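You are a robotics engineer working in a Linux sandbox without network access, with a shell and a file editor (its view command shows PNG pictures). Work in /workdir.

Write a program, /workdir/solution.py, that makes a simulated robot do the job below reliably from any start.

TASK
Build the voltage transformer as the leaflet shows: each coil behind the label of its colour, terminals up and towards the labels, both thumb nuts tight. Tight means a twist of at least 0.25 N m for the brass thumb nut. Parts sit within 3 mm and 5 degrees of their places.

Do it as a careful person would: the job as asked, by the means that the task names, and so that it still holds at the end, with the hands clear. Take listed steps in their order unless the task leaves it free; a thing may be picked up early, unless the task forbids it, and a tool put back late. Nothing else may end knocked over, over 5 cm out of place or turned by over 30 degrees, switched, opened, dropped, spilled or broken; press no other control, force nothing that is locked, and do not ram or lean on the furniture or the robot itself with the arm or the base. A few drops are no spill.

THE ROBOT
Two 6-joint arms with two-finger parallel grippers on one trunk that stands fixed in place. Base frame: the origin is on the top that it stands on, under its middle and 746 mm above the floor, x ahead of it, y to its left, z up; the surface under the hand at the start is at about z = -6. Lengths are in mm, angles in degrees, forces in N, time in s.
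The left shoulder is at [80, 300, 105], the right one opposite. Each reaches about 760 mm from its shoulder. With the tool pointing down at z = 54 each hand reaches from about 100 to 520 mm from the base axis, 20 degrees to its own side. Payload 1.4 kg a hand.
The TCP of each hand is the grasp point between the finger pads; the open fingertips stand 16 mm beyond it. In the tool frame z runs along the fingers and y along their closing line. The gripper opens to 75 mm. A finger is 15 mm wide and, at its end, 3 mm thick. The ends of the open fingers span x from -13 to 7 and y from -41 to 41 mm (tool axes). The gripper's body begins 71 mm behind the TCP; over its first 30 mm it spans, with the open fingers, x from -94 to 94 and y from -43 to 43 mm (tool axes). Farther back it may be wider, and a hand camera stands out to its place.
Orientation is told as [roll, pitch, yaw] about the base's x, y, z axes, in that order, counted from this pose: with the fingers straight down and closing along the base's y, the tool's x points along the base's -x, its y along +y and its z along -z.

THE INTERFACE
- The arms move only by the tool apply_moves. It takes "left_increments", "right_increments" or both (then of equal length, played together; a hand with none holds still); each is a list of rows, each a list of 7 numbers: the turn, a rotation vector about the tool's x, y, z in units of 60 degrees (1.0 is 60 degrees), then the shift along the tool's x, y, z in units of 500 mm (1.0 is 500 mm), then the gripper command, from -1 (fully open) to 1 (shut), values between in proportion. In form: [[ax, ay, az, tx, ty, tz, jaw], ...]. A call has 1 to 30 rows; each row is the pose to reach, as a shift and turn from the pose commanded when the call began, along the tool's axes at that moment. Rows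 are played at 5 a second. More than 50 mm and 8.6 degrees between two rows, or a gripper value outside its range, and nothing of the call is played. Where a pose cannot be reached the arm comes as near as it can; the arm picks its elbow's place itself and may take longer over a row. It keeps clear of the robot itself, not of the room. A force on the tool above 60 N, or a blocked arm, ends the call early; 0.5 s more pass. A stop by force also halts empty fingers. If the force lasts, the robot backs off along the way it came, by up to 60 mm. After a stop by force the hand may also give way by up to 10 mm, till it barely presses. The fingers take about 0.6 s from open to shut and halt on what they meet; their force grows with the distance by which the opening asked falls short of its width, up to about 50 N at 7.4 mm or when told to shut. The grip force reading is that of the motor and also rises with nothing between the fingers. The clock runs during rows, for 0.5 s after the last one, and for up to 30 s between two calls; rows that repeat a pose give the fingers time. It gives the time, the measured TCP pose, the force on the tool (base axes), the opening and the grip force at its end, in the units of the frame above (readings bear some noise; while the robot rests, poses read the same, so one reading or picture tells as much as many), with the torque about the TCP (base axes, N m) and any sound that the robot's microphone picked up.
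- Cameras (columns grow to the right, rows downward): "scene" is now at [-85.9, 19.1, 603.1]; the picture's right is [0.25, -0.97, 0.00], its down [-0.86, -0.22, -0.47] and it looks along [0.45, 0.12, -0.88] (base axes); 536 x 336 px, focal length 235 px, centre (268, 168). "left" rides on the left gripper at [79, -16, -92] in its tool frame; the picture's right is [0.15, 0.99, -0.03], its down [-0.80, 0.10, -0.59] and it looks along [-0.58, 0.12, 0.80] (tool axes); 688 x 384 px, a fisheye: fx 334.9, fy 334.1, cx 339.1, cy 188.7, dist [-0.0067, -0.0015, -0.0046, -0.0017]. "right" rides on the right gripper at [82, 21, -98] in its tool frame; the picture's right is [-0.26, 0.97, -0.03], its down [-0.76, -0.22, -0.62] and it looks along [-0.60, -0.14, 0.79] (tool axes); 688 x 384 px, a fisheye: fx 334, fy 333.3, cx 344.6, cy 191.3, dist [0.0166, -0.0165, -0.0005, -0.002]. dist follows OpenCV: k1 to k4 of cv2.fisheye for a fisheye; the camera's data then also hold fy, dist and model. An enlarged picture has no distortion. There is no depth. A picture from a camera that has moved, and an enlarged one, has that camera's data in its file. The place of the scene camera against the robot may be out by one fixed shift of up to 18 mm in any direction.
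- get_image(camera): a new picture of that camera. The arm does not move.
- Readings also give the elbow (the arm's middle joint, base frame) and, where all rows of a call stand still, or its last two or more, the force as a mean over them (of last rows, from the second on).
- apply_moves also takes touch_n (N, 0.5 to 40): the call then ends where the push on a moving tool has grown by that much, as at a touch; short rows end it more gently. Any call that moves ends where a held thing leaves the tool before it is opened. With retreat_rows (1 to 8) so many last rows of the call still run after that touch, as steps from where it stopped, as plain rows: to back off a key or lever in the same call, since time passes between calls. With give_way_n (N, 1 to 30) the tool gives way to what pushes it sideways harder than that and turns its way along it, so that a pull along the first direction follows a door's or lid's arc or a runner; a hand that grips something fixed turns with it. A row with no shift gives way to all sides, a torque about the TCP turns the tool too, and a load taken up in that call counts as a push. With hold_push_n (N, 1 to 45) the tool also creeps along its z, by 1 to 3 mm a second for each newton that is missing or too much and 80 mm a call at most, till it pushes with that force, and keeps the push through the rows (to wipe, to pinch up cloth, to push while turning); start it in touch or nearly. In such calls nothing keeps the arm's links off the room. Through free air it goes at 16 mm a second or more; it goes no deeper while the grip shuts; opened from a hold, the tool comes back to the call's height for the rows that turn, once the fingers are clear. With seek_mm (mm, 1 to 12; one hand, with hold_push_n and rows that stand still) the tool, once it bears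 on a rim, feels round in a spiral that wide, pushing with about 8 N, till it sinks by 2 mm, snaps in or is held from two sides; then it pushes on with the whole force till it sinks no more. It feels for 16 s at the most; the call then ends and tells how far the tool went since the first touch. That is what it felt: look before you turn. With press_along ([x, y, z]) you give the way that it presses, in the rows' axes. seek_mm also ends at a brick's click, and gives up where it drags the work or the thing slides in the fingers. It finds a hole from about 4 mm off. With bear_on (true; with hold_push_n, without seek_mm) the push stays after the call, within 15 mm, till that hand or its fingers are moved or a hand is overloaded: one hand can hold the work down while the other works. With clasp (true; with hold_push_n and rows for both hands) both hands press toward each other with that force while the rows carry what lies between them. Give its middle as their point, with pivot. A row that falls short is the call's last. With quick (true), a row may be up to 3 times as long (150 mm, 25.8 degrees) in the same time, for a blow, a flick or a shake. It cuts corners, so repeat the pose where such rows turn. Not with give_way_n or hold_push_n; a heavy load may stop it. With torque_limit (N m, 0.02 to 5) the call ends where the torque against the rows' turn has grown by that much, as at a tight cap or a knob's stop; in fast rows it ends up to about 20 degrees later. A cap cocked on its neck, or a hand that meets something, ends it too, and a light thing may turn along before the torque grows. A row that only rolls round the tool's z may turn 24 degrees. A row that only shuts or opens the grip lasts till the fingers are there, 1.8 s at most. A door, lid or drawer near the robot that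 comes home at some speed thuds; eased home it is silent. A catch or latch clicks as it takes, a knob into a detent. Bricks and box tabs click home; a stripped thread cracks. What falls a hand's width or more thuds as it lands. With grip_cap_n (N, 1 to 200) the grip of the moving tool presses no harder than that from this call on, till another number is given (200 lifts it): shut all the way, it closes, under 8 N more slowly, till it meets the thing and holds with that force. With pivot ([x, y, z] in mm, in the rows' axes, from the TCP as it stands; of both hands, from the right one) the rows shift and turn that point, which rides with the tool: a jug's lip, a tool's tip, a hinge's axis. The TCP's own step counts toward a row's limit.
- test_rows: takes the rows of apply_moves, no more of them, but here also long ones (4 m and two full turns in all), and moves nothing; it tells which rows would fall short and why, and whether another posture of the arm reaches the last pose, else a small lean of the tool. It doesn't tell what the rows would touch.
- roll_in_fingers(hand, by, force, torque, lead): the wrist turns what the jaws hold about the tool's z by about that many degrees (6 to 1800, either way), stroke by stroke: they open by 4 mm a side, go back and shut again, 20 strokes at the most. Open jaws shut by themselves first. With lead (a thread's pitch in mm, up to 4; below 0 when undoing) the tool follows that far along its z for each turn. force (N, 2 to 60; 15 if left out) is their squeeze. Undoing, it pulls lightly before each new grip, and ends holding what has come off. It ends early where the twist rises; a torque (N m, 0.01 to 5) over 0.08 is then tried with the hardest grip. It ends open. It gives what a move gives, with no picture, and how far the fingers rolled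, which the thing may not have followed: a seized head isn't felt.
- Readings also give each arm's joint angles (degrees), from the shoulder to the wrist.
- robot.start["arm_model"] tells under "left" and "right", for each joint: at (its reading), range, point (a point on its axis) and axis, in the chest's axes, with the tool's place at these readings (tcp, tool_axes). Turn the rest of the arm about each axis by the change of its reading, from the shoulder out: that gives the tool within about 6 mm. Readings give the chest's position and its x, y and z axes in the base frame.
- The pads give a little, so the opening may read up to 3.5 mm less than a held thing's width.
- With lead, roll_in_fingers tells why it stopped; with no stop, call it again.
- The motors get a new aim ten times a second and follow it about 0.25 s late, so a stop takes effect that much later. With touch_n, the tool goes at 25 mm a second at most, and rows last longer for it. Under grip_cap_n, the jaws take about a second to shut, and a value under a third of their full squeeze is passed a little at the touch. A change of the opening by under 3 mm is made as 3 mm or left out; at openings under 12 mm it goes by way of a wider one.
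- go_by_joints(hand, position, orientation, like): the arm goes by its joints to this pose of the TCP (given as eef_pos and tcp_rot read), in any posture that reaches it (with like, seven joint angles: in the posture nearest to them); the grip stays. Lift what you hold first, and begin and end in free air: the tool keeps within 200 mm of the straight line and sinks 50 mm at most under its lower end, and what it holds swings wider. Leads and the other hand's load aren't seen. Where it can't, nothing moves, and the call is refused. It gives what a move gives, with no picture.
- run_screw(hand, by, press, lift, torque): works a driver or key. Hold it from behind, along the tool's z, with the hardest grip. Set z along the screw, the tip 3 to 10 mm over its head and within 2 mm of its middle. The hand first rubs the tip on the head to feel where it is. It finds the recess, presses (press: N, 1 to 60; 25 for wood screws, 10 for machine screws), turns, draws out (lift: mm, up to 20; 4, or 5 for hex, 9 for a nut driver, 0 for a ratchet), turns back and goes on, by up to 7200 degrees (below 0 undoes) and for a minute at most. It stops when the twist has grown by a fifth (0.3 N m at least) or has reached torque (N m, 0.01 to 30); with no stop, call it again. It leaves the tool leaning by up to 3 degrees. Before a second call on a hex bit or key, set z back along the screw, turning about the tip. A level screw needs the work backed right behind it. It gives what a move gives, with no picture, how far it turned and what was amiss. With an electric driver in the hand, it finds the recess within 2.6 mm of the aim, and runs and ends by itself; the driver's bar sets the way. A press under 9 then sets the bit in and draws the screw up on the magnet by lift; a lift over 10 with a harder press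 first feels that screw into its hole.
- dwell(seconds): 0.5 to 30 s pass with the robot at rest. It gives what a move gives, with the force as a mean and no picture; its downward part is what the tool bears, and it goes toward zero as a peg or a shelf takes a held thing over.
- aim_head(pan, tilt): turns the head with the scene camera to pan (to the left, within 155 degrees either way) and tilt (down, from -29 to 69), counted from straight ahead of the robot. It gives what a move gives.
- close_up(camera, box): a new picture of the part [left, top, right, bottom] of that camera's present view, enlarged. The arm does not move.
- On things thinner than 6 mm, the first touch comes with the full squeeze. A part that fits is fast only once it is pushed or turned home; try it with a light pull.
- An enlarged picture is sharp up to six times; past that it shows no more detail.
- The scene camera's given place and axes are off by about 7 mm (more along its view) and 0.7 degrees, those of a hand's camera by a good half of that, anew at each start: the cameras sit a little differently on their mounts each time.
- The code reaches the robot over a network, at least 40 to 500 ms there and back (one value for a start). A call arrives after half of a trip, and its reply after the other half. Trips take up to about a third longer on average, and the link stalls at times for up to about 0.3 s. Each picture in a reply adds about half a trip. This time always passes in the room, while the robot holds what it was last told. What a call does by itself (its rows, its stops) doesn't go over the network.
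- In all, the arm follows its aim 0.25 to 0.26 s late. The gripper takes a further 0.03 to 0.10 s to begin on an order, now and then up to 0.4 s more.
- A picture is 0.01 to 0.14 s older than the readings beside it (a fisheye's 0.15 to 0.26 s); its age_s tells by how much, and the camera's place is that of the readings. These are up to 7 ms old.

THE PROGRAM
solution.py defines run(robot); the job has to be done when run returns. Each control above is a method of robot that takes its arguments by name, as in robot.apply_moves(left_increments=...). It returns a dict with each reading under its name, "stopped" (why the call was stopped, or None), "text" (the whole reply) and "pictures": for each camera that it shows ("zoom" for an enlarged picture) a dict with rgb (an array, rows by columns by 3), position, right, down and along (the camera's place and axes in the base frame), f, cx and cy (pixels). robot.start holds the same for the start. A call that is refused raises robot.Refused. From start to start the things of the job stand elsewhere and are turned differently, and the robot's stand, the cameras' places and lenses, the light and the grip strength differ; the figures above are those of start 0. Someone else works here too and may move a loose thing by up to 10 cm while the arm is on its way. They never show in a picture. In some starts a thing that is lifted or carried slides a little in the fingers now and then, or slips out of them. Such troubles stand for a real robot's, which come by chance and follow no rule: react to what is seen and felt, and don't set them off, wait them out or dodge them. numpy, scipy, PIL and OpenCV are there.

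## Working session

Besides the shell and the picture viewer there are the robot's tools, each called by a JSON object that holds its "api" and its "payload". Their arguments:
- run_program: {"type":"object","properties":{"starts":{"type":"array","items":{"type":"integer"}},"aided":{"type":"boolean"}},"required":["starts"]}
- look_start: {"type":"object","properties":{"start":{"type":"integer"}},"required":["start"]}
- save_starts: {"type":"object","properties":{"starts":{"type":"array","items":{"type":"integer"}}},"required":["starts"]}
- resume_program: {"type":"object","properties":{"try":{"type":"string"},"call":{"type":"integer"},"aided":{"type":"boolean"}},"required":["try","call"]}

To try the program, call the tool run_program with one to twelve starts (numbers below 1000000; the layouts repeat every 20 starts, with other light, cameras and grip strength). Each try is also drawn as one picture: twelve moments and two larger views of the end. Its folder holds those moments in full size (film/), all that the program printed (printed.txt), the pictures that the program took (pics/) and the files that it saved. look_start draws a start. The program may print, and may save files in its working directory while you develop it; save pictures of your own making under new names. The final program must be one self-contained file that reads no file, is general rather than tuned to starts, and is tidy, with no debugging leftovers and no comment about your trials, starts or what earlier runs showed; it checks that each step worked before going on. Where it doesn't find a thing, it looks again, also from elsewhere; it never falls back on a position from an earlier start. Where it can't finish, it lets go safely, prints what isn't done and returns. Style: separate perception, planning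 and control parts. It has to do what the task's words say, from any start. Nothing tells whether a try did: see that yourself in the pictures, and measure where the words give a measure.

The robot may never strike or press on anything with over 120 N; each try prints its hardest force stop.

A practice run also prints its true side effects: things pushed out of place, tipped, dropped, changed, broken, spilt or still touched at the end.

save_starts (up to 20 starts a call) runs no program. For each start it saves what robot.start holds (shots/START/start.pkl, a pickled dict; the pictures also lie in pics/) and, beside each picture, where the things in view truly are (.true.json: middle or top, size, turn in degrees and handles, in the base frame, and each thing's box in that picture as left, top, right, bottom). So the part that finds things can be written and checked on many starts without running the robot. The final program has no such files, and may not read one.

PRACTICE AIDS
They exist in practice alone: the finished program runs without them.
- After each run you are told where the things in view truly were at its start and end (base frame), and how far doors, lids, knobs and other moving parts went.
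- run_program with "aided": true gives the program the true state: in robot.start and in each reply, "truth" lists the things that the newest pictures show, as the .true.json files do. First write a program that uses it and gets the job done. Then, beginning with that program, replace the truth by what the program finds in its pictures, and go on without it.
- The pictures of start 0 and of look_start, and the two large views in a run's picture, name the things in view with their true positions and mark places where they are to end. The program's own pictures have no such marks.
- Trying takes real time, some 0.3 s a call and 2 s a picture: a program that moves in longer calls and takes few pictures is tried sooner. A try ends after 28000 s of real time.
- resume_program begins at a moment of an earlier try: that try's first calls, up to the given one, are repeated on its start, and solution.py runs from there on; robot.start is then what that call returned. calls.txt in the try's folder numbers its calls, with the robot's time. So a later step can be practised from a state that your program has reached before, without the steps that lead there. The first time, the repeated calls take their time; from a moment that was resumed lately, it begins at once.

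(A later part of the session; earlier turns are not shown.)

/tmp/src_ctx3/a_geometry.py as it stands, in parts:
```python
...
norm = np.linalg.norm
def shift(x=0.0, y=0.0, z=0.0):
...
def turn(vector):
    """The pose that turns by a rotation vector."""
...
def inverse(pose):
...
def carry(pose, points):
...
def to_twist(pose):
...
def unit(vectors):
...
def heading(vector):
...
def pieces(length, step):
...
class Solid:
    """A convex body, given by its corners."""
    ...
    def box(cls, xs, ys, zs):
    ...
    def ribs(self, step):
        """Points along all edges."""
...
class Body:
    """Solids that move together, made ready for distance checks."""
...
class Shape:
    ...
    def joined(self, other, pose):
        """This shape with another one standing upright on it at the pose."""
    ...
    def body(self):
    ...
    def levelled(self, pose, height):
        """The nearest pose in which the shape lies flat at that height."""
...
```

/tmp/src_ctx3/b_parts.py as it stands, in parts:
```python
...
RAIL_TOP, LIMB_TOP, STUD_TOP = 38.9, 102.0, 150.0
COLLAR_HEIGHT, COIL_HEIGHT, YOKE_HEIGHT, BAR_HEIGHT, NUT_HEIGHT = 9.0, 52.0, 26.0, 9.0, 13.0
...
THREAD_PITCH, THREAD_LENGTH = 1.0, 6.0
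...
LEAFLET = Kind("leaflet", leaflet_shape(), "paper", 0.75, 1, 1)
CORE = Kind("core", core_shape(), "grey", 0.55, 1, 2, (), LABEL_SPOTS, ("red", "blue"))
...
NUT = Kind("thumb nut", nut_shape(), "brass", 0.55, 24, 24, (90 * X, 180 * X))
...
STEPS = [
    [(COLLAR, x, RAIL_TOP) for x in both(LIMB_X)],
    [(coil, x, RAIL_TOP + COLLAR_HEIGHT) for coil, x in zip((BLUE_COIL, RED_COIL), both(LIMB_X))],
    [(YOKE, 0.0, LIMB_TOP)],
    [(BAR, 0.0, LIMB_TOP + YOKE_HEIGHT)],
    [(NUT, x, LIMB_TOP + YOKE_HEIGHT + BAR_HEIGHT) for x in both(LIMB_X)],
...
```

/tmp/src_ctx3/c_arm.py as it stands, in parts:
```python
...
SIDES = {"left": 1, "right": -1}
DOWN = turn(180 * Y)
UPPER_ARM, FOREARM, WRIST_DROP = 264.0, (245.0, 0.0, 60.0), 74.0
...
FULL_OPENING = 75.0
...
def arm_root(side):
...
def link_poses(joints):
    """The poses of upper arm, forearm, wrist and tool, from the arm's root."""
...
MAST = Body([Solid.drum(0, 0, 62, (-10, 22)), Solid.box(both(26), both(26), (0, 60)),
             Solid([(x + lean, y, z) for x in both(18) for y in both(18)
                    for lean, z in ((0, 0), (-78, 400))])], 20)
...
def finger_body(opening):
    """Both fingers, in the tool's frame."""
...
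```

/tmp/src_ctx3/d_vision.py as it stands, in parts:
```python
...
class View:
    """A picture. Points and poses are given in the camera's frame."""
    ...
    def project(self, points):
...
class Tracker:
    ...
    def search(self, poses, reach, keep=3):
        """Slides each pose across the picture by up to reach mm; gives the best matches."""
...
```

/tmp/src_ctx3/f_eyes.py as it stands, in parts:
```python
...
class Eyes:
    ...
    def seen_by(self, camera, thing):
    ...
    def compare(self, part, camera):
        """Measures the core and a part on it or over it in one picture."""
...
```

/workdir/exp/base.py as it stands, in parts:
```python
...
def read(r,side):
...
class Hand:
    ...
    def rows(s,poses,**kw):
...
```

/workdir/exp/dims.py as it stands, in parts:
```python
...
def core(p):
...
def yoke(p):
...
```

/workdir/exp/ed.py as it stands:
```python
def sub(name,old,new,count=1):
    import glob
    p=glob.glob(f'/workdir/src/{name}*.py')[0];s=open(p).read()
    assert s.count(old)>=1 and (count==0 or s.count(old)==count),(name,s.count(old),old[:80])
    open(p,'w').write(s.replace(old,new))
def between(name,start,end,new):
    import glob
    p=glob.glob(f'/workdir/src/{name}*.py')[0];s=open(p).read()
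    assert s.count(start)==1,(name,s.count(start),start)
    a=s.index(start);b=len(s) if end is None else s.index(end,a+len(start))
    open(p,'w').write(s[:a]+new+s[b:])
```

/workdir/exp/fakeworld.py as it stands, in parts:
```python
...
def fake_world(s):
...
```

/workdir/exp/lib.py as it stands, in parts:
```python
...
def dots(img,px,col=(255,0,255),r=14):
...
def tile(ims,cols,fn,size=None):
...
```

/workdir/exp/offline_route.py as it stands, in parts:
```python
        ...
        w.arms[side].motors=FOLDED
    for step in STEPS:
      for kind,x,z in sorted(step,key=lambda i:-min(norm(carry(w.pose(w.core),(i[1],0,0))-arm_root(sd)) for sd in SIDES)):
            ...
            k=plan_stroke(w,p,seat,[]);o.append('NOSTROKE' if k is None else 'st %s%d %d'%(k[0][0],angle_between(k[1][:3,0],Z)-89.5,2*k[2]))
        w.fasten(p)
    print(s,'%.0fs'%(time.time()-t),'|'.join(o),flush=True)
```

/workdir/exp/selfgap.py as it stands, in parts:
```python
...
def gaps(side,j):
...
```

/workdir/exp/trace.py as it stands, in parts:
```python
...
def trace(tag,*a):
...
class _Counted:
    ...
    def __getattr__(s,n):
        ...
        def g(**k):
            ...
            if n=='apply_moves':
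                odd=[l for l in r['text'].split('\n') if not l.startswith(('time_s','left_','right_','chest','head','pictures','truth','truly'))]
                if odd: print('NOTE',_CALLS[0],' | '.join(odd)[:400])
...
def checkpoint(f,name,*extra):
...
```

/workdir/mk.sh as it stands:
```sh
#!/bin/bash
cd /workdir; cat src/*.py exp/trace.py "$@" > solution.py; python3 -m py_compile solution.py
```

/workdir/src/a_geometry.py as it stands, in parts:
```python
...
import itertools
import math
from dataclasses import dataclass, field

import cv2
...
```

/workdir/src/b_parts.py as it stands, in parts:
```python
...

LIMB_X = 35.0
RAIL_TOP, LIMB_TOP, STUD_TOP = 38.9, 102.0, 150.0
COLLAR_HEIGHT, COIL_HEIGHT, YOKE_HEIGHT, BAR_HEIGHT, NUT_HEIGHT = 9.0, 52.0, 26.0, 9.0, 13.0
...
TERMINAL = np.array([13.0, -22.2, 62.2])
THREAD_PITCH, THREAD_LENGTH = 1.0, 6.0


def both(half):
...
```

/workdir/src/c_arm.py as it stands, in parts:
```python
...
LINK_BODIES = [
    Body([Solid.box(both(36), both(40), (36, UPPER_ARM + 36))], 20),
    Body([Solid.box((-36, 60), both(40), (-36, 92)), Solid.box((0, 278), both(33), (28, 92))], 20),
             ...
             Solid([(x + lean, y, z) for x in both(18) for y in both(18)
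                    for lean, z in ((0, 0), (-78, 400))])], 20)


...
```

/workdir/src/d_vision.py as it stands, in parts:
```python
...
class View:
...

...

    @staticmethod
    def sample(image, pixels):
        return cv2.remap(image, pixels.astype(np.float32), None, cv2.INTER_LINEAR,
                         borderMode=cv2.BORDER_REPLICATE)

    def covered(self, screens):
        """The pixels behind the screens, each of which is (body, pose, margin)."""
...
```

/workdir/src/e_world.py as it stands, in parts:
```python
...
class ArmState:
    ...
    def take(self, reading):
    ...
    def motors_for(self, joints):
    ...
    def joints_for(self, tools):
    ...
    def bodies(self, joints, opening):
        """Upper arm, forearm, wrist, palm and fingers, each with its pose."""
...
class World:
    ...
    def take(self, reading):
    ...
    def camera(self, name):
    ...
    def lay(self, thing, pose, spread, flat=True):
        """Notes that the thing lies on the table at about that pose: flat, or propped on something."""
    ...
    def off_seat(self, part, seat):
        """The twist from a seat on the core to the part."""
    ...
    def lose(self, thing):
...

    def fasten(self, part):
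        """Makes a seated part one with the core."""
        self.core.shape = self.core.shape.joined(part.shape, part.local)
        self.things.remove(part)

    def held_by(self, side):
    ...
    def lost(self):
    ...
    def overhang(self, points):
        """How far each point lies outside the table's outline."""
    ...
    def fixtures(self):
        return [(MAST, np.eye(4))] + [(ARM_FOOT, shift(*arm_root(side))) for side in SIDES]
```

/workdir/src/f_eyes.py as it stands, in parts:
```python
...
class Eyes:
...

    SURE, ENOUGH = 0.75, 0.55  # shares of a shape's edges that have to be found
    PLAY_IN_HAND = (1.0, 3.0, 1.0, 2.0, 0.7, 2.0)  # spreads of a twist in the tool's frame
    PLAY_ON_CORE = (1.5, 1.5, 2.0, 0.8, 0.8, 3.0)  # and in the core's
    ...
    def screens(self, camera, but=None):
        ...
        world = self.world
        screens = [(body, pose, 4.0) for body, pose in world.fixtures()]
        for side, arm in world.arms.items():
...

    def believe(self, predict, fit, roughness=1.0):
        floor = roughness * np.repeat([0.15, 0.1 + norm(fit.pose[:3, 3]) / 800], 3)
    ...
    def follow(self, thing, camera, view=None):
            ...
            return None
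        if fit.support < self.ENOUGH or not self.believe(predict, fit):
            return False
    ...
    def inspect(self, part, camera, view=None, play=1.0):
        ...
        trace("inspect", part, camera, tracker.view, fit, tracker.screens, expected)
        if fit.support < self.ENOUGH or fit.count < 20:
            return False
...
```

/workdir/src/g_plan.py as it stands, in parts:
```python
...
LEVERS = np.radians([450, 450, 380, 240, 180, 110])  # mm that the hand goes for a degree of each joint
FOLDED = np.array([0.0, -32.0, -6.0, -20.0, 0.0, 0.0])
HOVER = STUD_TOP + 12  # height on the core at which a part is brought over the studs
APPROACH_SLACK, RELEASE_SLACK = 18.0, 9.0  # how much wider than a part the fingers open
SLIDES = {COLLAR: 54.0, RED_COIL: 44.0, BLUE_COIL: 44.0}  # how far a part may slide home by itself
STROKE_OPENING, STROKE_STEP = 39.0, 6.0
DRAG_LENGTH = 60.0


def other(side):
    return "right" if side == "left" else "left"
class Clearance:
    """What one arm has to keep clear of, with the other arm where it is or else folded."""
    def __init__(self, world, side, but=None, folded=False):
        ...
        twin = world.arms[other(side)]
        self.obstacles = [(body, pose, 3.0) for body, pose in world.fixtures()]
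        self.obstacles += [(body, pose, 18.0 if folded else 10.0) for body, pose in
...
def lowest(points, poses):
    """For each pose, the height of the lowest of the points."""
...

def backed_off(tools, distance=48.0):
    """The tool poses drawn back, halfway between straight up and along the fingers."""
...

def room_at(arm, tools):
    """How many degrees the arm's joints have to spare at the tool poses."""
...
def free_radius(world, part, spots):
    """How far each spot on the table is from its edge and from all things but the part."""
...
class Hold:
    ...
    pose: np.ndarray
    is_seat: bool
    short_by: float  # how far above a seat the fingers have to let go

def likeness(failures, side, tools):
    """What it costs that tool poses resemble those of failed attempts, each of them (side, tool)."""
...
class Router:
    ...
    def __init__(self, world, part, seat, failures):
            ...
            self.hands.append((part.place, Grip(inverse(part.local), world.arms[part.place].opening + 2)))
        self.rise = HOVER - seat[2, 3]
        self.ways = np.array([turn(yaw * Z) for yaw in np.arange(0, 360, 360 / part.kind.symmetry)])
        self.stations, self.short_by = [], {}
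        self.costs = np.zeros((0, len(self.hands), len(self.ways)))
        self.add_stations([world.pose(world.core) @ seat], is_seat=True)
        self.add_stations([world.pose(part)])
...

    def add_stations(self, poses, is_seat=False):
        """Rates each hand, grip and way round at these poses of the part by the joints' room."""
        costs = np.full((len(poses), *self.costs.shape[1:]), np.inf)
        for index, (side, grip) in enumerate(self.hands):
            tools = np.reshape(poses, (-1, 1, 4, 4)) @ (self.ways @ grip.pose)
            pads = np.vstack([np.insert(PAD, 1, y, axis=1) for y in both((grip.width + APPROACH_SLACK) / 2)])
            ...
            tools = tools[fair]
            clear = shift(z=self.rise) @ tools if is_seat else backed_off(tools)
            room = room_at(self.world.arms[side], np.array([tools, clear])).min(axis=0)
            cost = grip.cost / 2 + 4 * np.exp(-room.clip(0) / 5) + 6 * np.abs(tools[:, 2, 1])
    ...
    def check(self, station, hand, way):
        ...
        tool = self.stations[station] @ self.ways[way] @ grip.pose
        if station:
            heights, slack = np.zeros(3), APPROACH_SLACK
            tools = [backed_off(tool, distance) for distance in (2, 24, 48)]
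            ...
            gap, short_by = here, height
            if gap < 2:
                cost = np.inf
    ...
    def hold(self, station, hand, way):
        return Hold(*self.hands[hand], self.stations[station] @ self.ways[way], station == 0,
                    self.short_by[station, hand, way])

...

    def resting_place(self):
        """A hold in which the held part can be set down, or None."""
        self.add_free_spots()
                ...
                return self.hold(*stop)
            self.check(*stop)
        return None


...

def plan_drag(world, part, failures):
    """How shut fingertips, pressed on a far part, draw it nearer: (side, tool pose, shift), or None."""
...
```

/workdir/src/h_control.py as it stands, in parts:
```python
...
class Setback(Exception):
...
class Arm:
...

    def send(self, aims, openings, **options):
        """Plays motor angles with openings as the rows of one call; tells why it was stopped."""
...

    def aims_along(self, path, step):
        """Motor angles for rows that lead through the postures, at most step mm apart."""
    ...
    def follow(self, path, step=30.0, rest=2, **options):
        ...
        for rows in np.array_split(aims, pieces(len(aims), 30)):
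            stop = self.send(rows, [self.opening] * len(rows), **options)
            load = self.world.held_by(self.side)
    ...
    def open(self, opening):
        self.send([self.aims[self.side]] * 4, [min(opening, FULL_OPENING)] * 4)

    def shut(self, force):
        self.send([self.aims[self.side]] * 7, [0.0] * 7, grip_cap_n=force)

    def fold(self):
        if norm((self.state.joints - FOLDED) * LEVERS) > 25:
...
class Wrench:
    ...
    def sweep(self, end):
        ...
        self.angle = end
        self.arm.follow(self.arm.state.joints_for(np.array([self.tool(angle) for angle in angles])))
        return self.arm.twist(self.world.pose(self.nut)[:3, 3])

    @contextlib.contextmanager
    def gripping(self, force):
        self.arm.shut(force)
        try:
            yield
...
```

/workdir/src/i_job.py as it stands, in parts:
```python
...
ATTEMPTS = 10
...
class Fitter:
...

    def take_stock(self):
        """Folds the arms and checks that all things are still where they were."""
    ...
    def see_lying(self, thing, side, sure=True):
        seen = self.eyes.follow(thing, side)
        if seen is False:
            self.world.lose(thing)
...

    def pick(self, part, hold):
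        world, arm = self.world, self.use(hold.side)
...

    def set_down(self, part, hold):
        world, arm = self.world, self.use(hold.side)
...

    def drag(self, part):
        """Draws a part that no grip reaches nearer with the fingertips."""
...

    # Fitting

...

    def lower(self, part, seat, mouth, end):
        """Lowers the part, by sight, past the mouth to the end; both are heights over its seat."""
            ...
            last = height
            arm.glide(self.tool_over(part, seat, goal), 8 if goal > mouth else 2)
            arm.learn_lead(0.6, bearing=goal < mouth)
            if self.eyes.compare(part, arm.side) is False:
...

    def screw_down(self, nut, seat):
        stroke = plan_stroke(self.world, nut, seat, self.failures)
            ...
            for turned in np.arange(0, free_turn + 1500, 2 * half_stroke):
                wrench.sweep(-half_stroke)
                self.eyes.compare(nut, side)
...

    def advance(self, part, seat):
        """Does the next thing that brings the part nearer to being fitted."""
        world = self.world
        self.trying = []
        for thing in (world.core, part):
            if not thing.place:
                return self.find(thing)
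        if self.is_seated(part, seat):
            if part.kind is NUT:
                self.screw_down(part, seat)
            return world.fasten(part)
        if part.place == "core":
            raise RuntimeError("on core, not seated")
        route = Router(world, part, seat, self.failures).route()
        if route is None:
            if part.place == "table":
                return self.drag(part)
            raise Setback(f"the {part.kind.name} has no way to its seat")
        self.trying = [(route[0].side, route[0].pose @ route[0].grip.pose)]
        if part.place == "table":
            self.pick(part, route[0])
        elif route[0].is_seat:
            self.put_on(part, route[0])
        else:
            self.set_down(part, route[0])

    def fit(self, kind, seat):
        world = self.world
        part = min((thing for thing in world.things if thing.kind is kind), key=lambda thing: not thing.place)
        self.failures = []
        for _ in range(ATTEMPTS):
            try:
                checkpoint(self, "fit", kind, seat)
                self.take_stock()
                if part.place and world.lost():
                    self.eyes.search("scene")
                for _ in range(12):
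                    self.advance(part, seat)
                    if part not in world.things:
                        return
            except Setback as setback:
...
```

View /tmp/m.png

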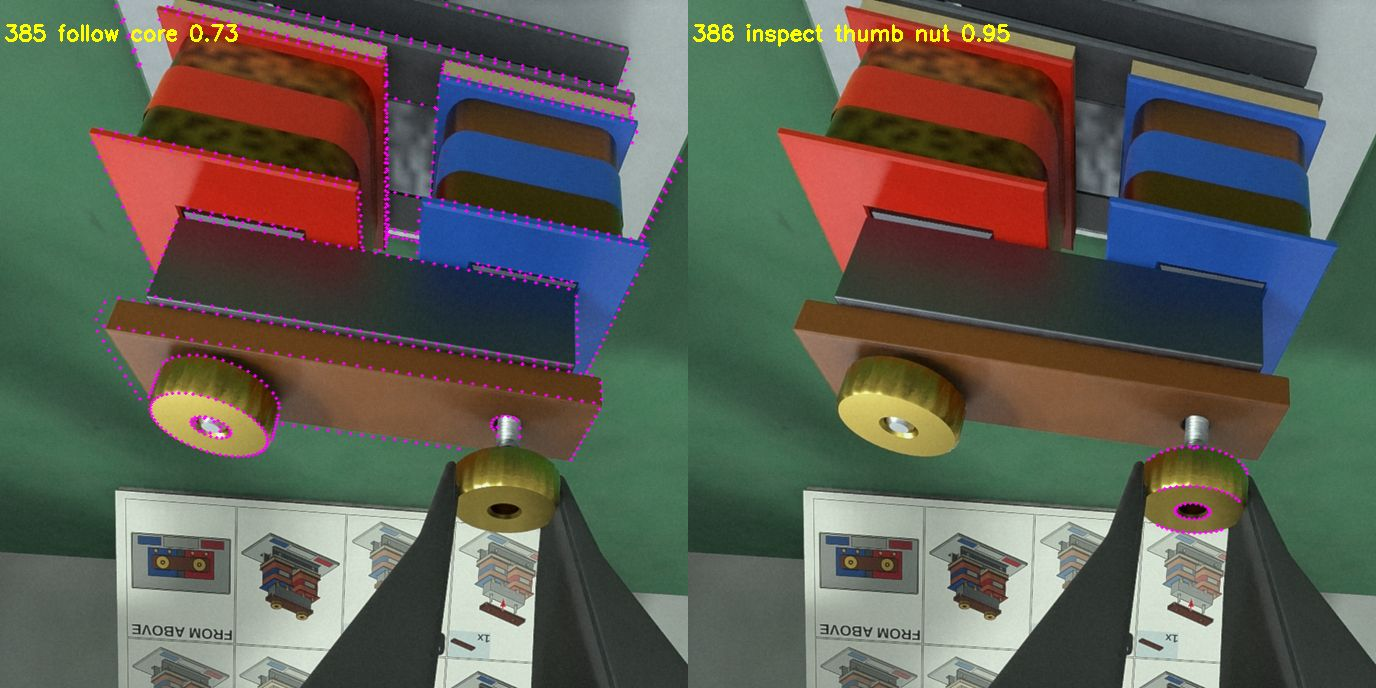

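```bash
cd /workdir && python3 - <<'E'
exec(open('exp/ed.py').read())
sub('a_','import math\n','import math\nimport re\n')
sub('c_','''                    for lean, z in ((0, 0), (-78, 400))])], 20)''','''                    for lean, z in ((0, 0), (-78, 400))]),
             Solid.box((-160, -60), both(50), (400, 560))], 20)''')
sub('e_','''    def fasten(self, part):
        """Makes a seated part one with the core."""
        self.core.shape = self.core.shape.joined(part.shape, part.local)
''','''    def fasten(self, part, seat):
        """Makes a seated part one with the core, within the play that it has there."""
        pose = part.shape.levelled(part.local, seat[2, 3])
        pose[:2, 3] = np.clip(pose[:2, 3], seat[:2, 3] - SEAT_PLAY, seat[:2, 3] + SEAT_PLAY)
        self.core.shape = self.core.shape.joined(part.shape, pose)
''')
sub('b_','THREAD_PITCH, THREAD_LENGTH = 1.0, 6.0\n','THREAD_PITCH, THREAD_LENGTH = 1.0, 6.0\nSEAT_PLAY = 0.5\n')
sub('f_','''    SURE, ENOUGH = 0.75, 0.55  # shares of a shape's edges that have to be found
''','''    SURE = 0.75  # the share of a shape's edges that leaves no doubt
''')
sub('f_','''    def believe(self''','''    @staticmethod
    def enough(thing, camera):
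        """The share of its edges that has to be found of a thing that is where it is expected."""
        return 0.7 if camera in SIDES and thing.kind is not CORE else 0.52

    def believe(self''')
sub('f_','if fit.support < self.ENOUGH or not self.believe','if fit.support < self.enough(thing, camera) or not self.believe')
sub('f_','if fit.support < self.ENOUGH or fit.count < 20','if fit.support < self.enough(part, camera) or fit.count < 20')
sub('f_','''        screens = [(body, pose, 4.0) for body, pose in world.fixtures()]''','''        screens = [(body, pose, 4.0) for body, pose in world.fixtures() if body is not HEAD]''')
sub('c_','''((0, 0), (-78, 400))]),
             Solid.box((-160, -60), both(50), (400, 560))], 20)''','''((0, 0), (-78, 400))])], 20)
HEAD = Body([Solid.box((-160, -55), both(55), (400, 660))], 20)''')
sub('e_','[(MAST, np.eye(4))] +','[(MAST, np.eye(4)), (HEAD, np.eye(4))] +')
sub('g_','[(body, pose, 3.0) for body, pose in world.fixtures()]','[(body, pose, 6.0) for body, pose in world.fixtures()]')
between('h_','    def send(self','    def aims_along','''    def rows(self, aims, opening):
        """Motor angles as the rows of one call."""
        back = inverse(link_poses(self.aims[self.side])[-1])
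        twists = np.array([to_twist(back @ link_poses(aim)[-1]) for aim in aims]) / np.repeat([60, 500], 3)
        return {self.side + "_increments": np.insert(twists, 6, 1 - 2 * opening / FULL_OPENING, axis=1).tolist()}

    def reaches(self, tool):
        """Whether the robot, which keeps clear of itself, would take the tool there."""
        aims = np.linspace(self.aims[self.side], self.state.motors_for(self.state.joints_for(tool)), 9)
        short = re.search(r"fall short: row ([\\d, ]+)", self.robot.test_rows(**self.rows(aims, self.opening))["text"])
        return not short or str(len(aims)) not in short[1]

    def send(self, aims, opening, **options):
        """Plays one call; tells what kept the arm from its end, if anything."""
        self.reading = self.robot.apply_moves(**self.rows(aims, opening), **options)
        self.world.take(self.reading)
        self.aims[self.side], self.opening = aims[-1], opening
        if self.reading["stopped"]:
            self.aims.update({side: arm.motors for side, arm in self.world.arms.items()})
        elif "out of reach" in self.reading["text"] and norm((aims[-1] - self.lead - self.state.motors) * LEVERS) > 12:
            self.aims[self.side], self.lead = self.state.motors, np.zeros(6)
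            return "the arm doesn't get there"
        return self.reading["stopped"]

''')
sub('h_','self.send(rows, [self.opening] * len(rows), **options)','self.send(rows, self.opening, **options)')
sub('h_','[min(opening, FULL_OPENING)] * 4','min(opening, FULL_OPENING)')
sub('h_','[0.0] * 7','0.0')
sub('h_','''        self.arm.follow(self.arm.state.joints_for(np.array([self.tool(angle) for angle in angles])))
        return self.arm.twist(self.world.pose(self.nut)[:3, 3])
''','''        self.arm.follow(self.arm.state.joints_for(np.array([self.tool(angle) for angle in angles])))
        return self.arm.twist(self.world.pose(self.nut)[:3, 3])

    def swing_back(self):
        self.sweep(-self.half_stroke)
        self.arm.learn_lead(0.4)
''')
sub('i_','wrench.sweep(-half_stroke)','wrench.swing_back()')

# parts that lie on the core
sub('g_','''        self.rise = HOVER - seat[2, 3]
''','''        self.rises = {0: HOVER - seat[2, 3]}  # at the stations on the core, the way up past the studs
        if part.place == "core":
            self.rises[1] = HOVER - part.local[2, 3]
''')
sub('g_','self.add_stations([world.pose(world.core) @ seat], is_seat=True)','self.add_stations([world.pose(world.core) @ seat])')
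sub('g_','''poses, is_seat=False):
        """Rates each hand, grip and way round at these poses of the part by the joints' room."""
''','''poses):
        """Rates each hand, grip and way round at these poses of the part by the joints' room."""
        rise = self.rises.get(len(self.stations))
''')
sub('g_','''            clear = shift(z=self.rise) @ tools if is_seat else backed_off(tools)
            room = room_at(self.world.arms[side], np.array([tools, clear])).min(axis=0)''','''            room = room_at(self.world.arms[side], np.array([tools, backed_off(tools, 1, rise)])).min(axis=0)''')
between('g_','def backed_off','def room_at','''def backed_off(tools, share=1.0, rise=None):
    """The tool poses at a share of their way out: straight up by a rise, else up and along the fingers."""
    tools = np.array(tools)
    tools[..., :3, 3] += share * (48 * unit(Z - tools[..., :3, 2]) if rise is None else rise * Z)
    return tools


''')
between('g_','''        if station:
            heights, slack''','''            if gap < 2:''','''        rise, slack = self.rises.get(station), APPROACH_SLACK if station else RELEASE_SLACK
        gap, short_by, cost = 20.0, np.inf, clearance.overhang(clearance.arm.joints_for(tool)) / 40
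        for share in (1, 0.5, 0) if rise is None else np.linspace(1, 0, pieces(rise, 6) + 1):
            pose = backed_off(tool, share, rise) if share else shift(z=2 if station else 4) @ tool
            here = clearance.gaps(clearance.arm.joints_for(pose), grip.width + slack, gap).min()
            if not station and here < 8 and short_by <= SLIDES.get(self.part.kind, 0):
                break
            gap, short_by = here, 0 if station else share * rise
''')
sub('g_','''    is_seat: bool
''','''    rise: float  # how far the way out leads straight up, or None on the table
    is_seat: bool
''')
sub('g_','''@ self.ways[way], station == 0,
                    self.short_by''','''@ self.ways[way], self.rises.get(station),
                    station == 0, self.short_by''')
sub('g_','''    def resting_place(self):''','''    def is_beyond_reach(self):
        return np.isinf(self.costs[1]).all()

    def resting_place(self):''')
between('g_','def plan_drag',None,'''def fingertips_on(world, part, side):
    """Tool poses that set the shut fingertips on a part's top."""
    pose, fingers = world.pose(part), finger_body(0).points
    top = np.r_[carry(pose, part.shape.body.middle)[:2], carry(pose, part.shape.body.points)[:, 2].max()]
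    outward = heading(top - arm_root(side))
    tools = np.array([turn((outward + yaw) * Z) @ turn(-tilt * Y) @ turn(roll * Z) @ DOWN for yaw, tilt, roll
                      in itertools.product(range(-30, 31, 10), range(10, 71, 5), range(-120, 121, 10))])
    tips = fingers[(tools[:, 2, :3] @ fingers.T).argmin(axis=1)]
    tools[:, :3, 3] = top - (tools[:, :3, :3] @ tips[..., None])[..., 0]
    return tools[(tips[:, 2] > 15) & (lowest(world.arms[side].palm.points, tools) > world.table_height + 10)]


def limb_grips(world):
    """Tool poses that hold the bare core by the top of a limb, which is as wide as the yoke."""
    return np.array([world.pose(world.core) @ shift(x, 0, LIMB_TOP - YOKE_HEIGHT) @ turn(yaw * Z) @ grip.pose
                     for grip in grips_of(YOKE) for x in both(LIMB_X) for yaw in range(0, 360, 90)])


def plan_drag(world, thing, failures):
    """How a hand draws a far thing nearer over the table: (side, tool pose, shift), or None."""
    outline, is_core = carry(world.pose(thing), thing.shape.body.points[::3]), thing is world.core
    options = []
    for side, arm in world.arms.items():
        tools = limb_grips(world) if is_core else fingertips_on(world, thing, side)
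        rooms = room_at(arm, np.array([tools, backed_off(tools)])).min(axis=0)
        for slant in range(-60, 61, 15):
            pull = DRAG_LENGTH * turn((heading(arm_root(side) - outline.mean(axis=0)) + slant) * Z)[:3, 0]
            lane = free_radius(world, thing, np.linspace(outline + pull / 3, outline + pull, 3).reshape(-1, 3)[:, :2]).min()
            costs = 4 * np.exp(-rooms.clip(0) / 5) + 4 * math.exp(-max(lane, 0) / 15) + abs(slant) / 40
            costs += likeness(failures, side, tools)
            options += [(cost, side, tool, pull) for cost, tool, room in zip(costs, tools, rooms) if room > 1 and lane > 3]
    clearances = {side: Clearance(world, side, None if is_core else thing, folded=True) for side in SIDES}
    opening = LIMB_WIDTH + APPROACH_SLACK if is_core else 0
    for _, side, tool, pull in sorted(options, key=lambda option: option[0]):
        if all(clearances[side].gaps(world.arms[side].joints_for(pose), opening, 8).min() > 5
               for pose in (tool, shift(*pull) @ tool, backed_off(tool))):
            return side, tool, pull
    return None
''')
sub('b_','LIMB_X = 35.0\n','LIMB_X, LIMB_WIDTH = 35.0, 28.0\n')
E
cat > /tmp/d5.py <<'E'
exec(open('/workdir/exp/fakeworld.py').read())
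w=fake_world(16)
for side in SIDES: w.arms[side].motors=FOLDED
w.things=[t for t in w.things if t.kind in (LEAFLET,CORE,NUT)]
p=w.things[-1];print(w.pose(p)[:3,3],w.table_outline.round().tolist(),free_radius(w,p,w.pose(p)[None,:2,3]))
T=fingertips_on(w,p,'left');r=room_at(w.arms['left'],T);print(len(T),(r>1).sum())
c=Clearance(w,'left',p,True)
for t in T[np.argsort(-r)[:4]]: print(w.arms['left'].joints_for(t),c.gaps(w.arms['left'].joints_for(t),0,30))
print(plan_drag(w,p,[]))
E
python3 /tmp/d5.py
```

```text
[778. 289. -10.] [[-207.0, 375.0], [20.0, -300.0], [144.0, -327.0], [999.0, -132.0], [999.0, 408.0], [972.0, 459.0], [108.0, 453.0], [-198.0, 384.0]] [168.65]
1687 114
[ -2.93  64.75 -31.45 -92.36  -6.89 -83.96] [-13.04  30.    30.    10.97  30.  ]
[  1.18  64.75 -31.45 -92.36   6.88  83.98] [-17.69  30.    30.    10.97  30.  ]
[ -2.72  65.4  -34.4  -90.05  -7.08 -74.07] [-13.4   30.    30.    12.68  30.  ]
[  0.96  65.4  -34.4  -90.05   7.07  74.09] [-17.33  30.    30.    12.68  30.  ]
None
```

```bash
cd /workdir && cat > /tmp/d6.py <<'E'
exec(open('/workdir/exp/fakeworld.py').read())
ims=[]
for s in (16,36,0):
    w=fake_world(s);st=pickle.load(open(f'/workdir/shots/{s}/start.pkl','rb'));v=View(st['pictures']['scene'])
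    a=w.arms['left'];b,p=a.bodies(a.joints,75)[0]
    px=v.project(carry(inverse(w.camera('scene'))@p,b.solids[0].ribs(12)))
    lo=np.maximum(px.min(0)-12,0).astype(int);hi=(px.max(0)+12).astype(int)
    im=cv2.resize(v.rgb[lo[1]:hi[1],lo[0]:hi[0]].astype(np.uint8),None,fx=3,fy=3,interpolation=cv2.INTER_CUBIC)
    ims.append(dots(im,(px-lo+.5)*3-.5,r=20))
tile(ims,3,'/tmp/m.png')
w=fake_world(16)
for side in SIDES: w.arms[side].motors=FOLDED
w.things=[t for t in w.things if t.kind in (LEAFLET,CORE,NUT)];p=w.things[-1]
T=fingertips_on(w,p,'left');r=room_at(w.arms['left'],T)
c=Clearance(w,'left',p,True)
o=[(c.gaps(w.arms['left'].joints_for(t),0,30),w.arms['left'].joints_for(t)) for t in T[r>1]]
for g,j in sorted(o,key=lambda a:-a[0].min())[:3]: print(g,j)
E
python3 /tmp/d6.py
```

```text
[-10.5   30.    30.    10.65  30.  ] [ -5.82  66.49 -33.15 -92.54   4.24 -87.46]
[-10.8   23.93  30.    10.65  30.  ] [ -8.34  71.19 -42.92 -86.37  15.01 -80.97]
[-11.04  30.    30.    10.97  30.  ] [ -5.66  67.03 -35.97 -90.27   4.1  -77.55]
```

View /tmp/m.png

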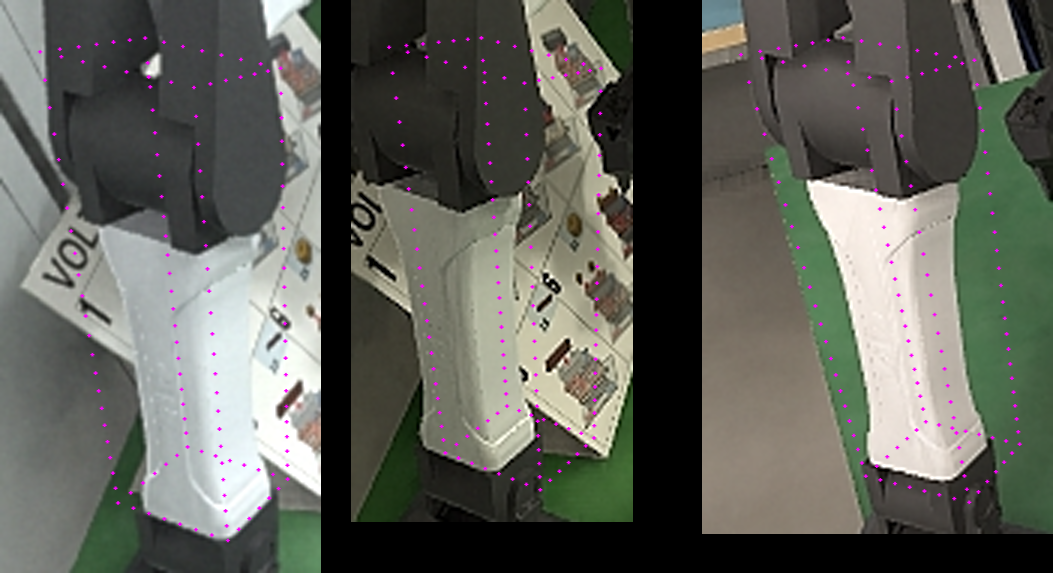

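```bash
cd /workdir && python3 - <<'E'
exec(open('exp/ed.py').read())
sub('c_','Body([Solid.box(both(36), both(40), (36, UPPER_ARM + 36))], 20)','Body([Solid.box(both(26), both(31), (36, 226)), Solid.box(both(36), both(42), (226, UPPER_ARM + 36))], 20)')
between('g_','''    for _, side, tool, pull in sorted(options''',None,'''    options.sort(key=lambda option: option[0])
    for needed, (_, side, tool, pull) in itertools.product((5, (-2, 3, 3, 3, 3)), options):
        if all((clearances[side].gaps(world.arms[side].joints_for(pose), opening, 8) > needed).all()
               for pose in (tool, shift(*pull) @ tool, backed_off(tool))):
            return side, tool, pull
    return None
''')
between('i_','''    def pick(self''','''    def set_down''','''    def approach(self, thing, side, grip, opening, rise=None):
        """Takes the open hand, by sight, to where its way in to the grip on the thing begins."""
        arm = self.use(side)
        arm.lead, arm.opening = np.zeros(6), min(opening, FULL_OPENING)
        for short_by in (70, 0):
            arm.travel(arm.state.joints_for(backed_off(self.world.pose(thing) @ grip, 1, rise)), short_by)
            self.see_lying(thing, side, not short_by)
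        return arm

    def close_in(self, thing, arm, grip, rise=None):
        for share in (0.2,) if rise is None else (0.7, 0.4, 0.15):
            arm.glide(backed_off(self.world.pose(thing) @ grip, share, rise))
            arm.learn_lead()
            self.see_lying(thing, arm.side, False)
        arm.settle(self.world.pose(thing) @ grip)

    def pick(self, part, hold):
        grip = inverse(self.world.pose(part)) @ hold.pose @ hold.grip.pose
        arm = self.approach(part, hold.side, grip, hold.grip.width + APPROACH_SLACK, hold.rise)
        with arm.excursion():
            self.close_in(part, arm, grip, hold.rise)
            arm.grasp(hold.grip.width, SQUEEZE.get(part.kind, HARDEST))
            part.place, part.local = arm.side, inverse(hold.grip.pose)
            arm.glide(shift(z=10) @ arm.state.tool, 4, 0)
        arm.learn_lead()
        self.see_held(part)

''')
sub('i_','''        seen = self.eyes.follow(thing, side)
        if seen is False:''','''        seen = self.eyes.compare(thing, side) if thing.place == "core" else self.eyes.follow(thing, side)
        if seen is False:''')
sub('h_','''    def fold(self):''','''    def grasp(self, width, force):
        """Shuts the fingers on something that wide, or else opens them again."""
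        opening = self.opening
        self.shut(force)
        trace("width", self.state.opening, self.reading[self.side + "_finger_force"])
        if not -8 < self.state.opening - width < 3:
            self.open(opening)
            raise Setback("the fingers missed their hold")

    def fold(self):''')
between('i_','''    def drag(self''','''    # Fitting''','''    def drag(self, thing):
        """Draws a thing that is too far off nearer: the core by a limb, a part with the fingertips."""
        world = self.world
        plan = plan_drag(world, thing, self.failures)
        if plan is None:
            raise Setback(f"no hand gets at the {thing.kind.name}")
        side, tool, pull = plan
        trace("drag", side, tool[:3, 3], pull, world.arms[side].joints_for(tool))
        self.trying = [(side, tool)]
        opening, hover = (LIMB_WIDTH + APPROACH_SLACK, 0) if thing is world.core else (0, 5)
        grip = inverse(world.pose(thing)) @ shift(z=hover) @ tool
        arm = self.approach(thing, side, grip, opening)
        self.close_in(thing, arm, grip)
        tool = shift(z=-2 * hover) @ world.pose(thing) @ grip
        try:
            if opening:
                arm.grasp(LIMB_WIDTH, HARDEST)
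            for share in np.linspace(0, 1, 5):
                arm.glide(shift(*share * pull) @ tool, 4)
                trace("dragging", arm.lag(), arm.reading[side + "_wrist_force"])
        finally:
            world.lay(thing, arm.state.tool @ inverse(grip), 6.0)
            arm.glide(arm.state.tool)
            arm.open(opening)
            arm.glide(backed_off(arm.state.tool, 1.6))
        self.see_lying(thing, side)

''')
sub('i_','''            arm.glide(self.tool_over(part, seat, goal), 8 if goal > mouth else 2)
''','''            sight = unit((self.world.pose(part) - self.world.camera(arm.side))[:2, 3])
            nudge = shift(*1.8 * math.sin(2.4 * (presses // 5)) * sight)  # distance is what the camera tells least well
            arm.glide(nudge @ self.tool_over(part, seat, goal), 8 if goal > mouth else 2)
''')
between('i_','''    def lower(self''','''    def screw_down''','''    def steer(self, part, seat, height, bearing):
        """Moves the held part to that height over the seat; gives the twist by which it is then off the seat."""
        arm = self.arms[part.place]
        arm.glide(self.tool_over(part, seat, height), 2 if bearing else 8)
        arm.learn_lead(0.6, bearing)
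        if self.eyes.compare(part, arm.side) is False:
            self.see_held(part)
        off = self.world.off_seat(part, seat)
        trace("lower", off, "goal %.1f" % height, "lag", arm.lag(), arm.reading[arm.side + "_wrist_force"])
        return off

    def line_up(self, part, seat, mouth):
        """Brings the part just over the mouth, the height at which it meets the limb or stud."""
        off = self.world.off_seat(part, seat)
        for tries in range(14):
            miss = norm(off[3:5]) + (0 if part.kind is NUT else 0.4 * abs(off[2]))
            if off[5] < mouth + 4 and (miss < 0.45 + 0.12 * tries or off[5] < mouth + 0.8):
                return
            off = self.steer(part, seat, mouth + max(2, 0.3 * (off[5] - mouth)), False)
        raise Setback(f"the {part.kind.name} can't be lined up")

    def enter(self, part, seat, mouth):
        """Gets the part past the mouth. New landings vary the distance, which the camera tells least well."""
        sight = -unit(inverse(self.eyes.seen_by(part.place, part)())[:2, 3])
        for landing in range(7):
            aim = seat @ shift(*1.8 * math.sin(2.4 * landing) * sight)
            self.line_up(part, aim, mouth)
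            height = mouth
            for _ in range(4):
                height = self.steer(part, aim, min(height, mouth) - 3.5, True)[5]
                if height < mouth - 3:
                    return
            self.steer(part, aim, mouth + 6, False)
        raise Setback(f"the {part.kind.name} doesn't go on")

    def sink(self, part, seat, end):
        """Slides the part down to about that height over its seat."""
        height, stalls = self.world.off_seat(part, seat)[5], 0
        while height > end + 2 + min(stalls, 3):
            last, height = height, self.steer(part, seat, max(end - 1.5, height - 8) - stalls, True)[5]
            stalls = stalls + 1 if height > last - 1 else 0
            if stalls > 5:
                raise Setback(f"the {part.kind.name} sticks")

    def put_on(self, part, hold):
        world, arm = self.world, self.arms[hold.side]
        seat = inverse(world.pose(world.core)) @ hold.pose
        self.bring_over(part, seat)
        rest = THREAD_LENGTH if part.kind is NUT else 0.0
        with arm.excursion():
            self.enter(part, seat, (LIMB_TOP if part.kind in SLIDES else STUD_TOP) - seat[2, 3])
            self.sink(part, seat, max(rest, hold.short_by))
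            part.place, part.local = "core", shift(z=rest) @ seat
            arm.open(hold.grip.width + RELEASE_SLACK)
            arm.lead = np.zeros(6)
            seen = self.eyes.compare(part, arm.side)
            trace("seated", part.kind.name, seen, world.off_seat(part, seat))
            if not seen:
                world.lose(part)

''')
between('i_','''    def advance(self''',None,'''    def advance(self, part, seat):
        """Does the next thing that brings the part nearer to being fitted."""
        world = self.world
        self.trying = []
        if not world.core.place:
            self.find(world.core)
        elif not part.place:
            if not self.find_on_core(part, seat):
                self.find(part)
        elif self.is_seated(part, seat):
            if part.kind is NUT:
                self.screw_down(part, seat)
            world.fasten(part, seat)
        elif world.core.shape is CORE.shape and part.place == "table" and distance_from_arms(world.pose(world.core)) > CORE_REACH:
            self.drag(world.core)
        else:
            self.move_on(part, seat)

    def move_on(self, part, seat):
        """Does the first leg of the part's route to its seat."""
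        router = Router(self.world, part, seat, self.failures)
        route = router.route()
        if route is None:
            if part.place == "table" and router.is_beyond_reach():
                return self.drag(part)
            raise Setback(f"the {part.kind.name} has no way to its seat")
        hold = route[0]
        self.trying = [(hold.side, hold.pose @ hold.grip.pose)]
        if not self.use(hold.side).reaches(hold.pose @ shift(z=hold.short_by) @ hold.grip.pose):
            trace("guard")
            self.failures += self.trying
        elif part.place not in SIDES:
            self.pick(part, hold)
        elif hold.is_seat:
            self.put_on(part, hold)
        else:
            self.set_down(part, hold)

    def fit(self, kind, seat):
        world = self.world
        part = min((thing for thing in world.things if thing.kind is kind), key=lambda thing: not thing.place)
        self.failures = []
        for _ in range(ATTEMPTS):
            try:
                checkpoint(self, "fit", kind, seat)
                self.take_stock()
                if part.place and world.lost():
                    self.eyes.search("scene")
                for _ in range(12):
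                    self.advance(part, seat)
                    if part not in world.things:
                        return
            except (Setback, self.robot.Refused) as setback:
                print(f"Setback with the {kind.name}: {setback}")
                self.failures += self.trying
                self.trying = []
        raise Setback(f"the {kind.name} couldn't be fitted")

    def build(self):
        world = self.world
        self.get_ready()
        red = self.read_labels()
        for step in STEPS:
            seats = [(kind, shift(red * x, 0, z)) for kind, x, z in step]
            for kind, seat in sorted(seats, key=lambda item: -distance_from_arms(world.pose(world.core) @ item[1])):
                self.fit(kind, seat)

    def stand_clear(self):
        """Sets down what the hands still hold and takes them out of the way."""
        for side, arm in self.arms.items():
            part = self.world.held_by(side)
            try:
                if part:
                    self.set_down(part, Router(self.world, part, np.eye(4), []).resting_place())
                arm.fold()
            except (Setback, self.robot.Refused) as setback:
                print(f"The {side} hand isn't clear: {setback}")


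def run(robot):
    fitter = Fitter(robot)
    try:
        fitter.build()
        print("The transformer is built and both thumb nuts are tight.")
    except (Setback, robot.Refused) as setback:
        left = ", ".join(thing.kind.name for thing in fitter.world.things if thing.kind not in (LEAFLET, CORE))
        print(f"Stopped, as {setback}. Not fitted: {left}.")
    finally:
        fitter.stand_clear()
''')
sub('i_','''    def take_stock(self):''','''    def find_on_core(self, part, seat):
        """Looks for a part that was lost over its seat at all heights of the limb or stud."""
        world = self.world
        if part.last_seen is None:
            return False
        last = inverse(world.pose(world.core) @ seat) @ part.last_seen
        if norm(last[:2, 3]) > 20:
            return False
        quarter = 90 * round(heading(last[:3, 0]) / 90)
        top = carry(world.pose(world.core) @ seat, (STUD_TOP - seat[2, 3] + 2) * Z)
        for side in itertools.chain(SIDES, self.views_of(top, 3)):
            for height in np.arange(0, STUD_TOP - seat[2, 3] + 6, 12):
                part.place, part.local = "core", seat @ shift(z=height) @ turn(quarter * Z)
                if self.eyes.compare(part, side):
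                    return True
                part.place = None
        return False

    def take_stock(self):''')
sub('g_','''            self.check(*stop)
        return None
''','''            self.check(*stop)
        raise Setback(f"there is no place for the {self.part.kind.name}")
''')
sub('g_','"""A hold in which the held part can be set down, or None."""','"""A hold in which the held part can be set down."""')
sub('g_','''def other(side):''','''def distance_from_arms(pose):
    return min(norm((pose[:3, 3] - arm_root(side))[:2]) for side in SIDES)


def other(side):''')
sub('g_','DRAG_LENGTH = 60.0\n','DRAG_LENGTH = 60.0\nCORE_REACH = 530.0  # how far from an arm the core may stand for parts to be brought over its studs\n')
s=open('exp/trace.py').read()
s=s.replace("'truth','truly'))]","'truth','truly','left joints allow','right joints allow'))]")
open('exp/trace.py','w').write(s)
s=open('exp/offline_route.py').read()
s=s.replace("w.fasten(p)","w.fasten(p,seat)").replace("    for step in STEPS:","""    while distance_from_arms(w.pose(w.core))>CORE_REACH:
        d=plan_drag(w,w.core,[]);o.append('HAUL %s %s %s'%(d[0],w.arms[d[0]].joints_for(d[1]).round().astype(int),d[2].round()));w.lay(w.core,shift(*d[2])@w.pose(w.core),1.)
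    for step in STEPS:""")
open('exp/offline_route.py','w').write(s)
E
./mk.sh; export OMP_NUM_THREADS=1; python3 exp/offline_route.py 12 4 0 1 2 3 5 6 7 8 > /tmp/oa 2>&1 & python3 exp/offline_route.py 16 9 10 11 13 14 15 18 19 > /tmp/ob 2>&1; wait; cat /tmp/oa /tmp/ob
```

```text
12 7s HAUL left [ -30   35    3 -103   11    5] [-54.  27.   0.]|HAUL left [-30  26   7 -85   9   7] [-54.  27.   0.]|DRAG right [  9  40   0 -89   2 -28]|colar 4.8 R18 L36 drop41|colar 2.8 L30 drop12|redil 2.5 R12 L42 drop11|bluil 1.0 R12 L36|yokke 3.4 R42 L36|claar 2.1 L30|DRAG right [ 10  62 -29 -98  -8 -54]|thuut 4.1 R48|st l60 108|thuut 1.9 L30|st l42 120
4 4s colar 1.9 R42 drop12|colar 4.3 L12 drop35|bluil 1.2 R18 R36|redil 3.8 L24 drop34|yokke 1.8 R36|claar 3.3 R36|thuut 1.8 L30|st l18 120|thuut 1.8 L24|st l24 108
0 6s NOFOLDright|colar 2.5 L30 drop23|colar 2.2 L42 drop12|bluil 0.9 L12 L24|redil 3.8 R24 drop34|yokke 1.0 L18|claar 2.8 L12|thuut 1.6 L24|st l30 144|thuut 1.6 L18|st l12 144
1 5s colar 1.9 L42 drop12|colar 2.7 L30 drop23|redil 0.9 L18 L30|bluil 2.1 L42 drop11|yokke 2.4 L24|claar 2.7 R24|thuut 1.7 L30|st r12 132|thuut 1.9 R30|st r18 96
2 4s colar 2.8 R24 drop23|colar 1.9 R42 drop12|redil 2.5 R18|bluil 2.7 R18|yokke 1.3 L12 R18|claar 1.6 R24|thuut 3.0 R24|st r30 132|thuut 2.2 R42|st r30 144
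3 5s colar 2.6 R30 drop12|colar 2.5 R36 drop18|redil 2.2 R36|bluil 1.0 L42|yokke 2.5 R30|claar 3.2 R18|thuut 1.7 R18|st r24 144|thuut 1.7 R24|st r12 132
5 5s NOFOLDleft|colar 3.4 R36 drop18|colar 2.0 R42 drop12|redil 1.5 R24 R36|bluil 1.1 R36|yokke 1.2 R30|claar 1.9 R30|thuut 1.6 R24|st r30 132|DRAG right [ -5  64 -31 -97  -8 -54]|thuut 3.3 R48|st r30 144
6 7s colar 2.4 L36 drop18|colar 2.2 R-24 drop12|redil 1.3 L30|bluil 2.5 L42|yokke 1.4 L30|claar 2.1 R-24|thuut 1.6 L24|st l18 144|thuut 1.6 R24|st l12 144
7 6s colar 2.5 R30 drop12|colar 2.3 L42 drop12|bluil 0.8 L12 R24|redil 1.4 L30|yokke 1.1 L24|claar 1.6 R24|thuut 1.6 L24|st l12 144|thuut 1.7 R24|st l12 120
8 5s colar 2.1 R42 drop12|colar 2.3 R42 drop12|bluil 0.8 R30|redil 1.5 R12 L48|yokke 3.4 R12|claar 2.3 R42|thuut 2.3 R24|st r24 144|thuut 1.7 R30|st r18 144
16 9s colar 2.2 L36 drop18|colar 1.8 L-30 drop12|redil 1.5 L36|bluil 2.0 L-18|yokke 2.0 L24|claar 2.1 R12 L24|thuut 3.0 L30|st l36 144|DRAG left [ -6  66 -33 -93   4 -87]|DRAG left [-11  60 -22 -93  26 -64]|thuut 3.5 L48|st l18 144
9 6s colar 2.6 R30 drop23|colar 1.7 R-30 drop12|redil 0.8 R30|bluil 1.5 R36|yokke 3.9 R-12|claar 4.1 R48|thuut 1.6 R24|st r24 132|thuut 1.9 R30|st r18 144
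10 5s colar 2.1 R42 drop12|colar 3.2 R18 drop29|redil 1.1 R18 R30|bluil 1.9 R36|yokke 1.3 R24|claar 1.8 R24|thuut 1.6 R24|st r18 144|thuut 2.2 R42|st r18 132
11 7s colar 1.9 L-24 drop12|colar 2.3 L36 drop18|bluil 3.4 R-24|redil 1.2 L18|yokke 1.5 L18|claar 3.8 R12|thuut 1.6 L24|st l18 156|thuut 1.6 R24|st l12 156
13 6s colar 2.1 L42 drop12|colar 2.0 R42 drop12|bluil 1.0 R6 R30|redil 1.1 R48|DRAG left [  -2   38    7 -104   -2   29]|yokke 4.4 L42|claar 1.7 R24|thuut 1.7 L24|st l30 132|thuut 1.6 L24|st l24 132
14 6s colar 3.1 L30 drop23|colar 2.0 R42 drop12|bluil 1.2 L30|redil 0.6 R30|yokke 1.8 R42|DRAG left [-81  23  19 -76  -4  46]|claar 1.9 R30|thuut 1.7 L30|st l36 132|thuut 1.7 R30|st l30 132
15 5s NOFOLDright|colar 3.1 L48 drop12|colar 1.7 L-30 drop12|redil 2.1 L36 L36|bluil 1.8 L42|yokke 1.6 L30|claar 2.8 L-18|thuut 3.4 L48|st l36 132|thuut 1.7 L24|st l30 132
18 6s colar 2.5 L-18 drop12|colar 2.1 L42 drop12|bluil 0.9 L24|redil 5.8 L30 drop34|yokke 1.0 L18|claar 1.9 L24|thuut 1.6 L24|st l12 156|thuut 1.7 L18|st l12 144
19 4s colar 3.5 L12 drop35|colar 1.9 R42 drop12|bluil 2.5 L18 drop11|redil 1.0 R36|yokke 1.7 L6 R36|claar 2.1 R42|thuut 1.7 L18|st l12 132
```

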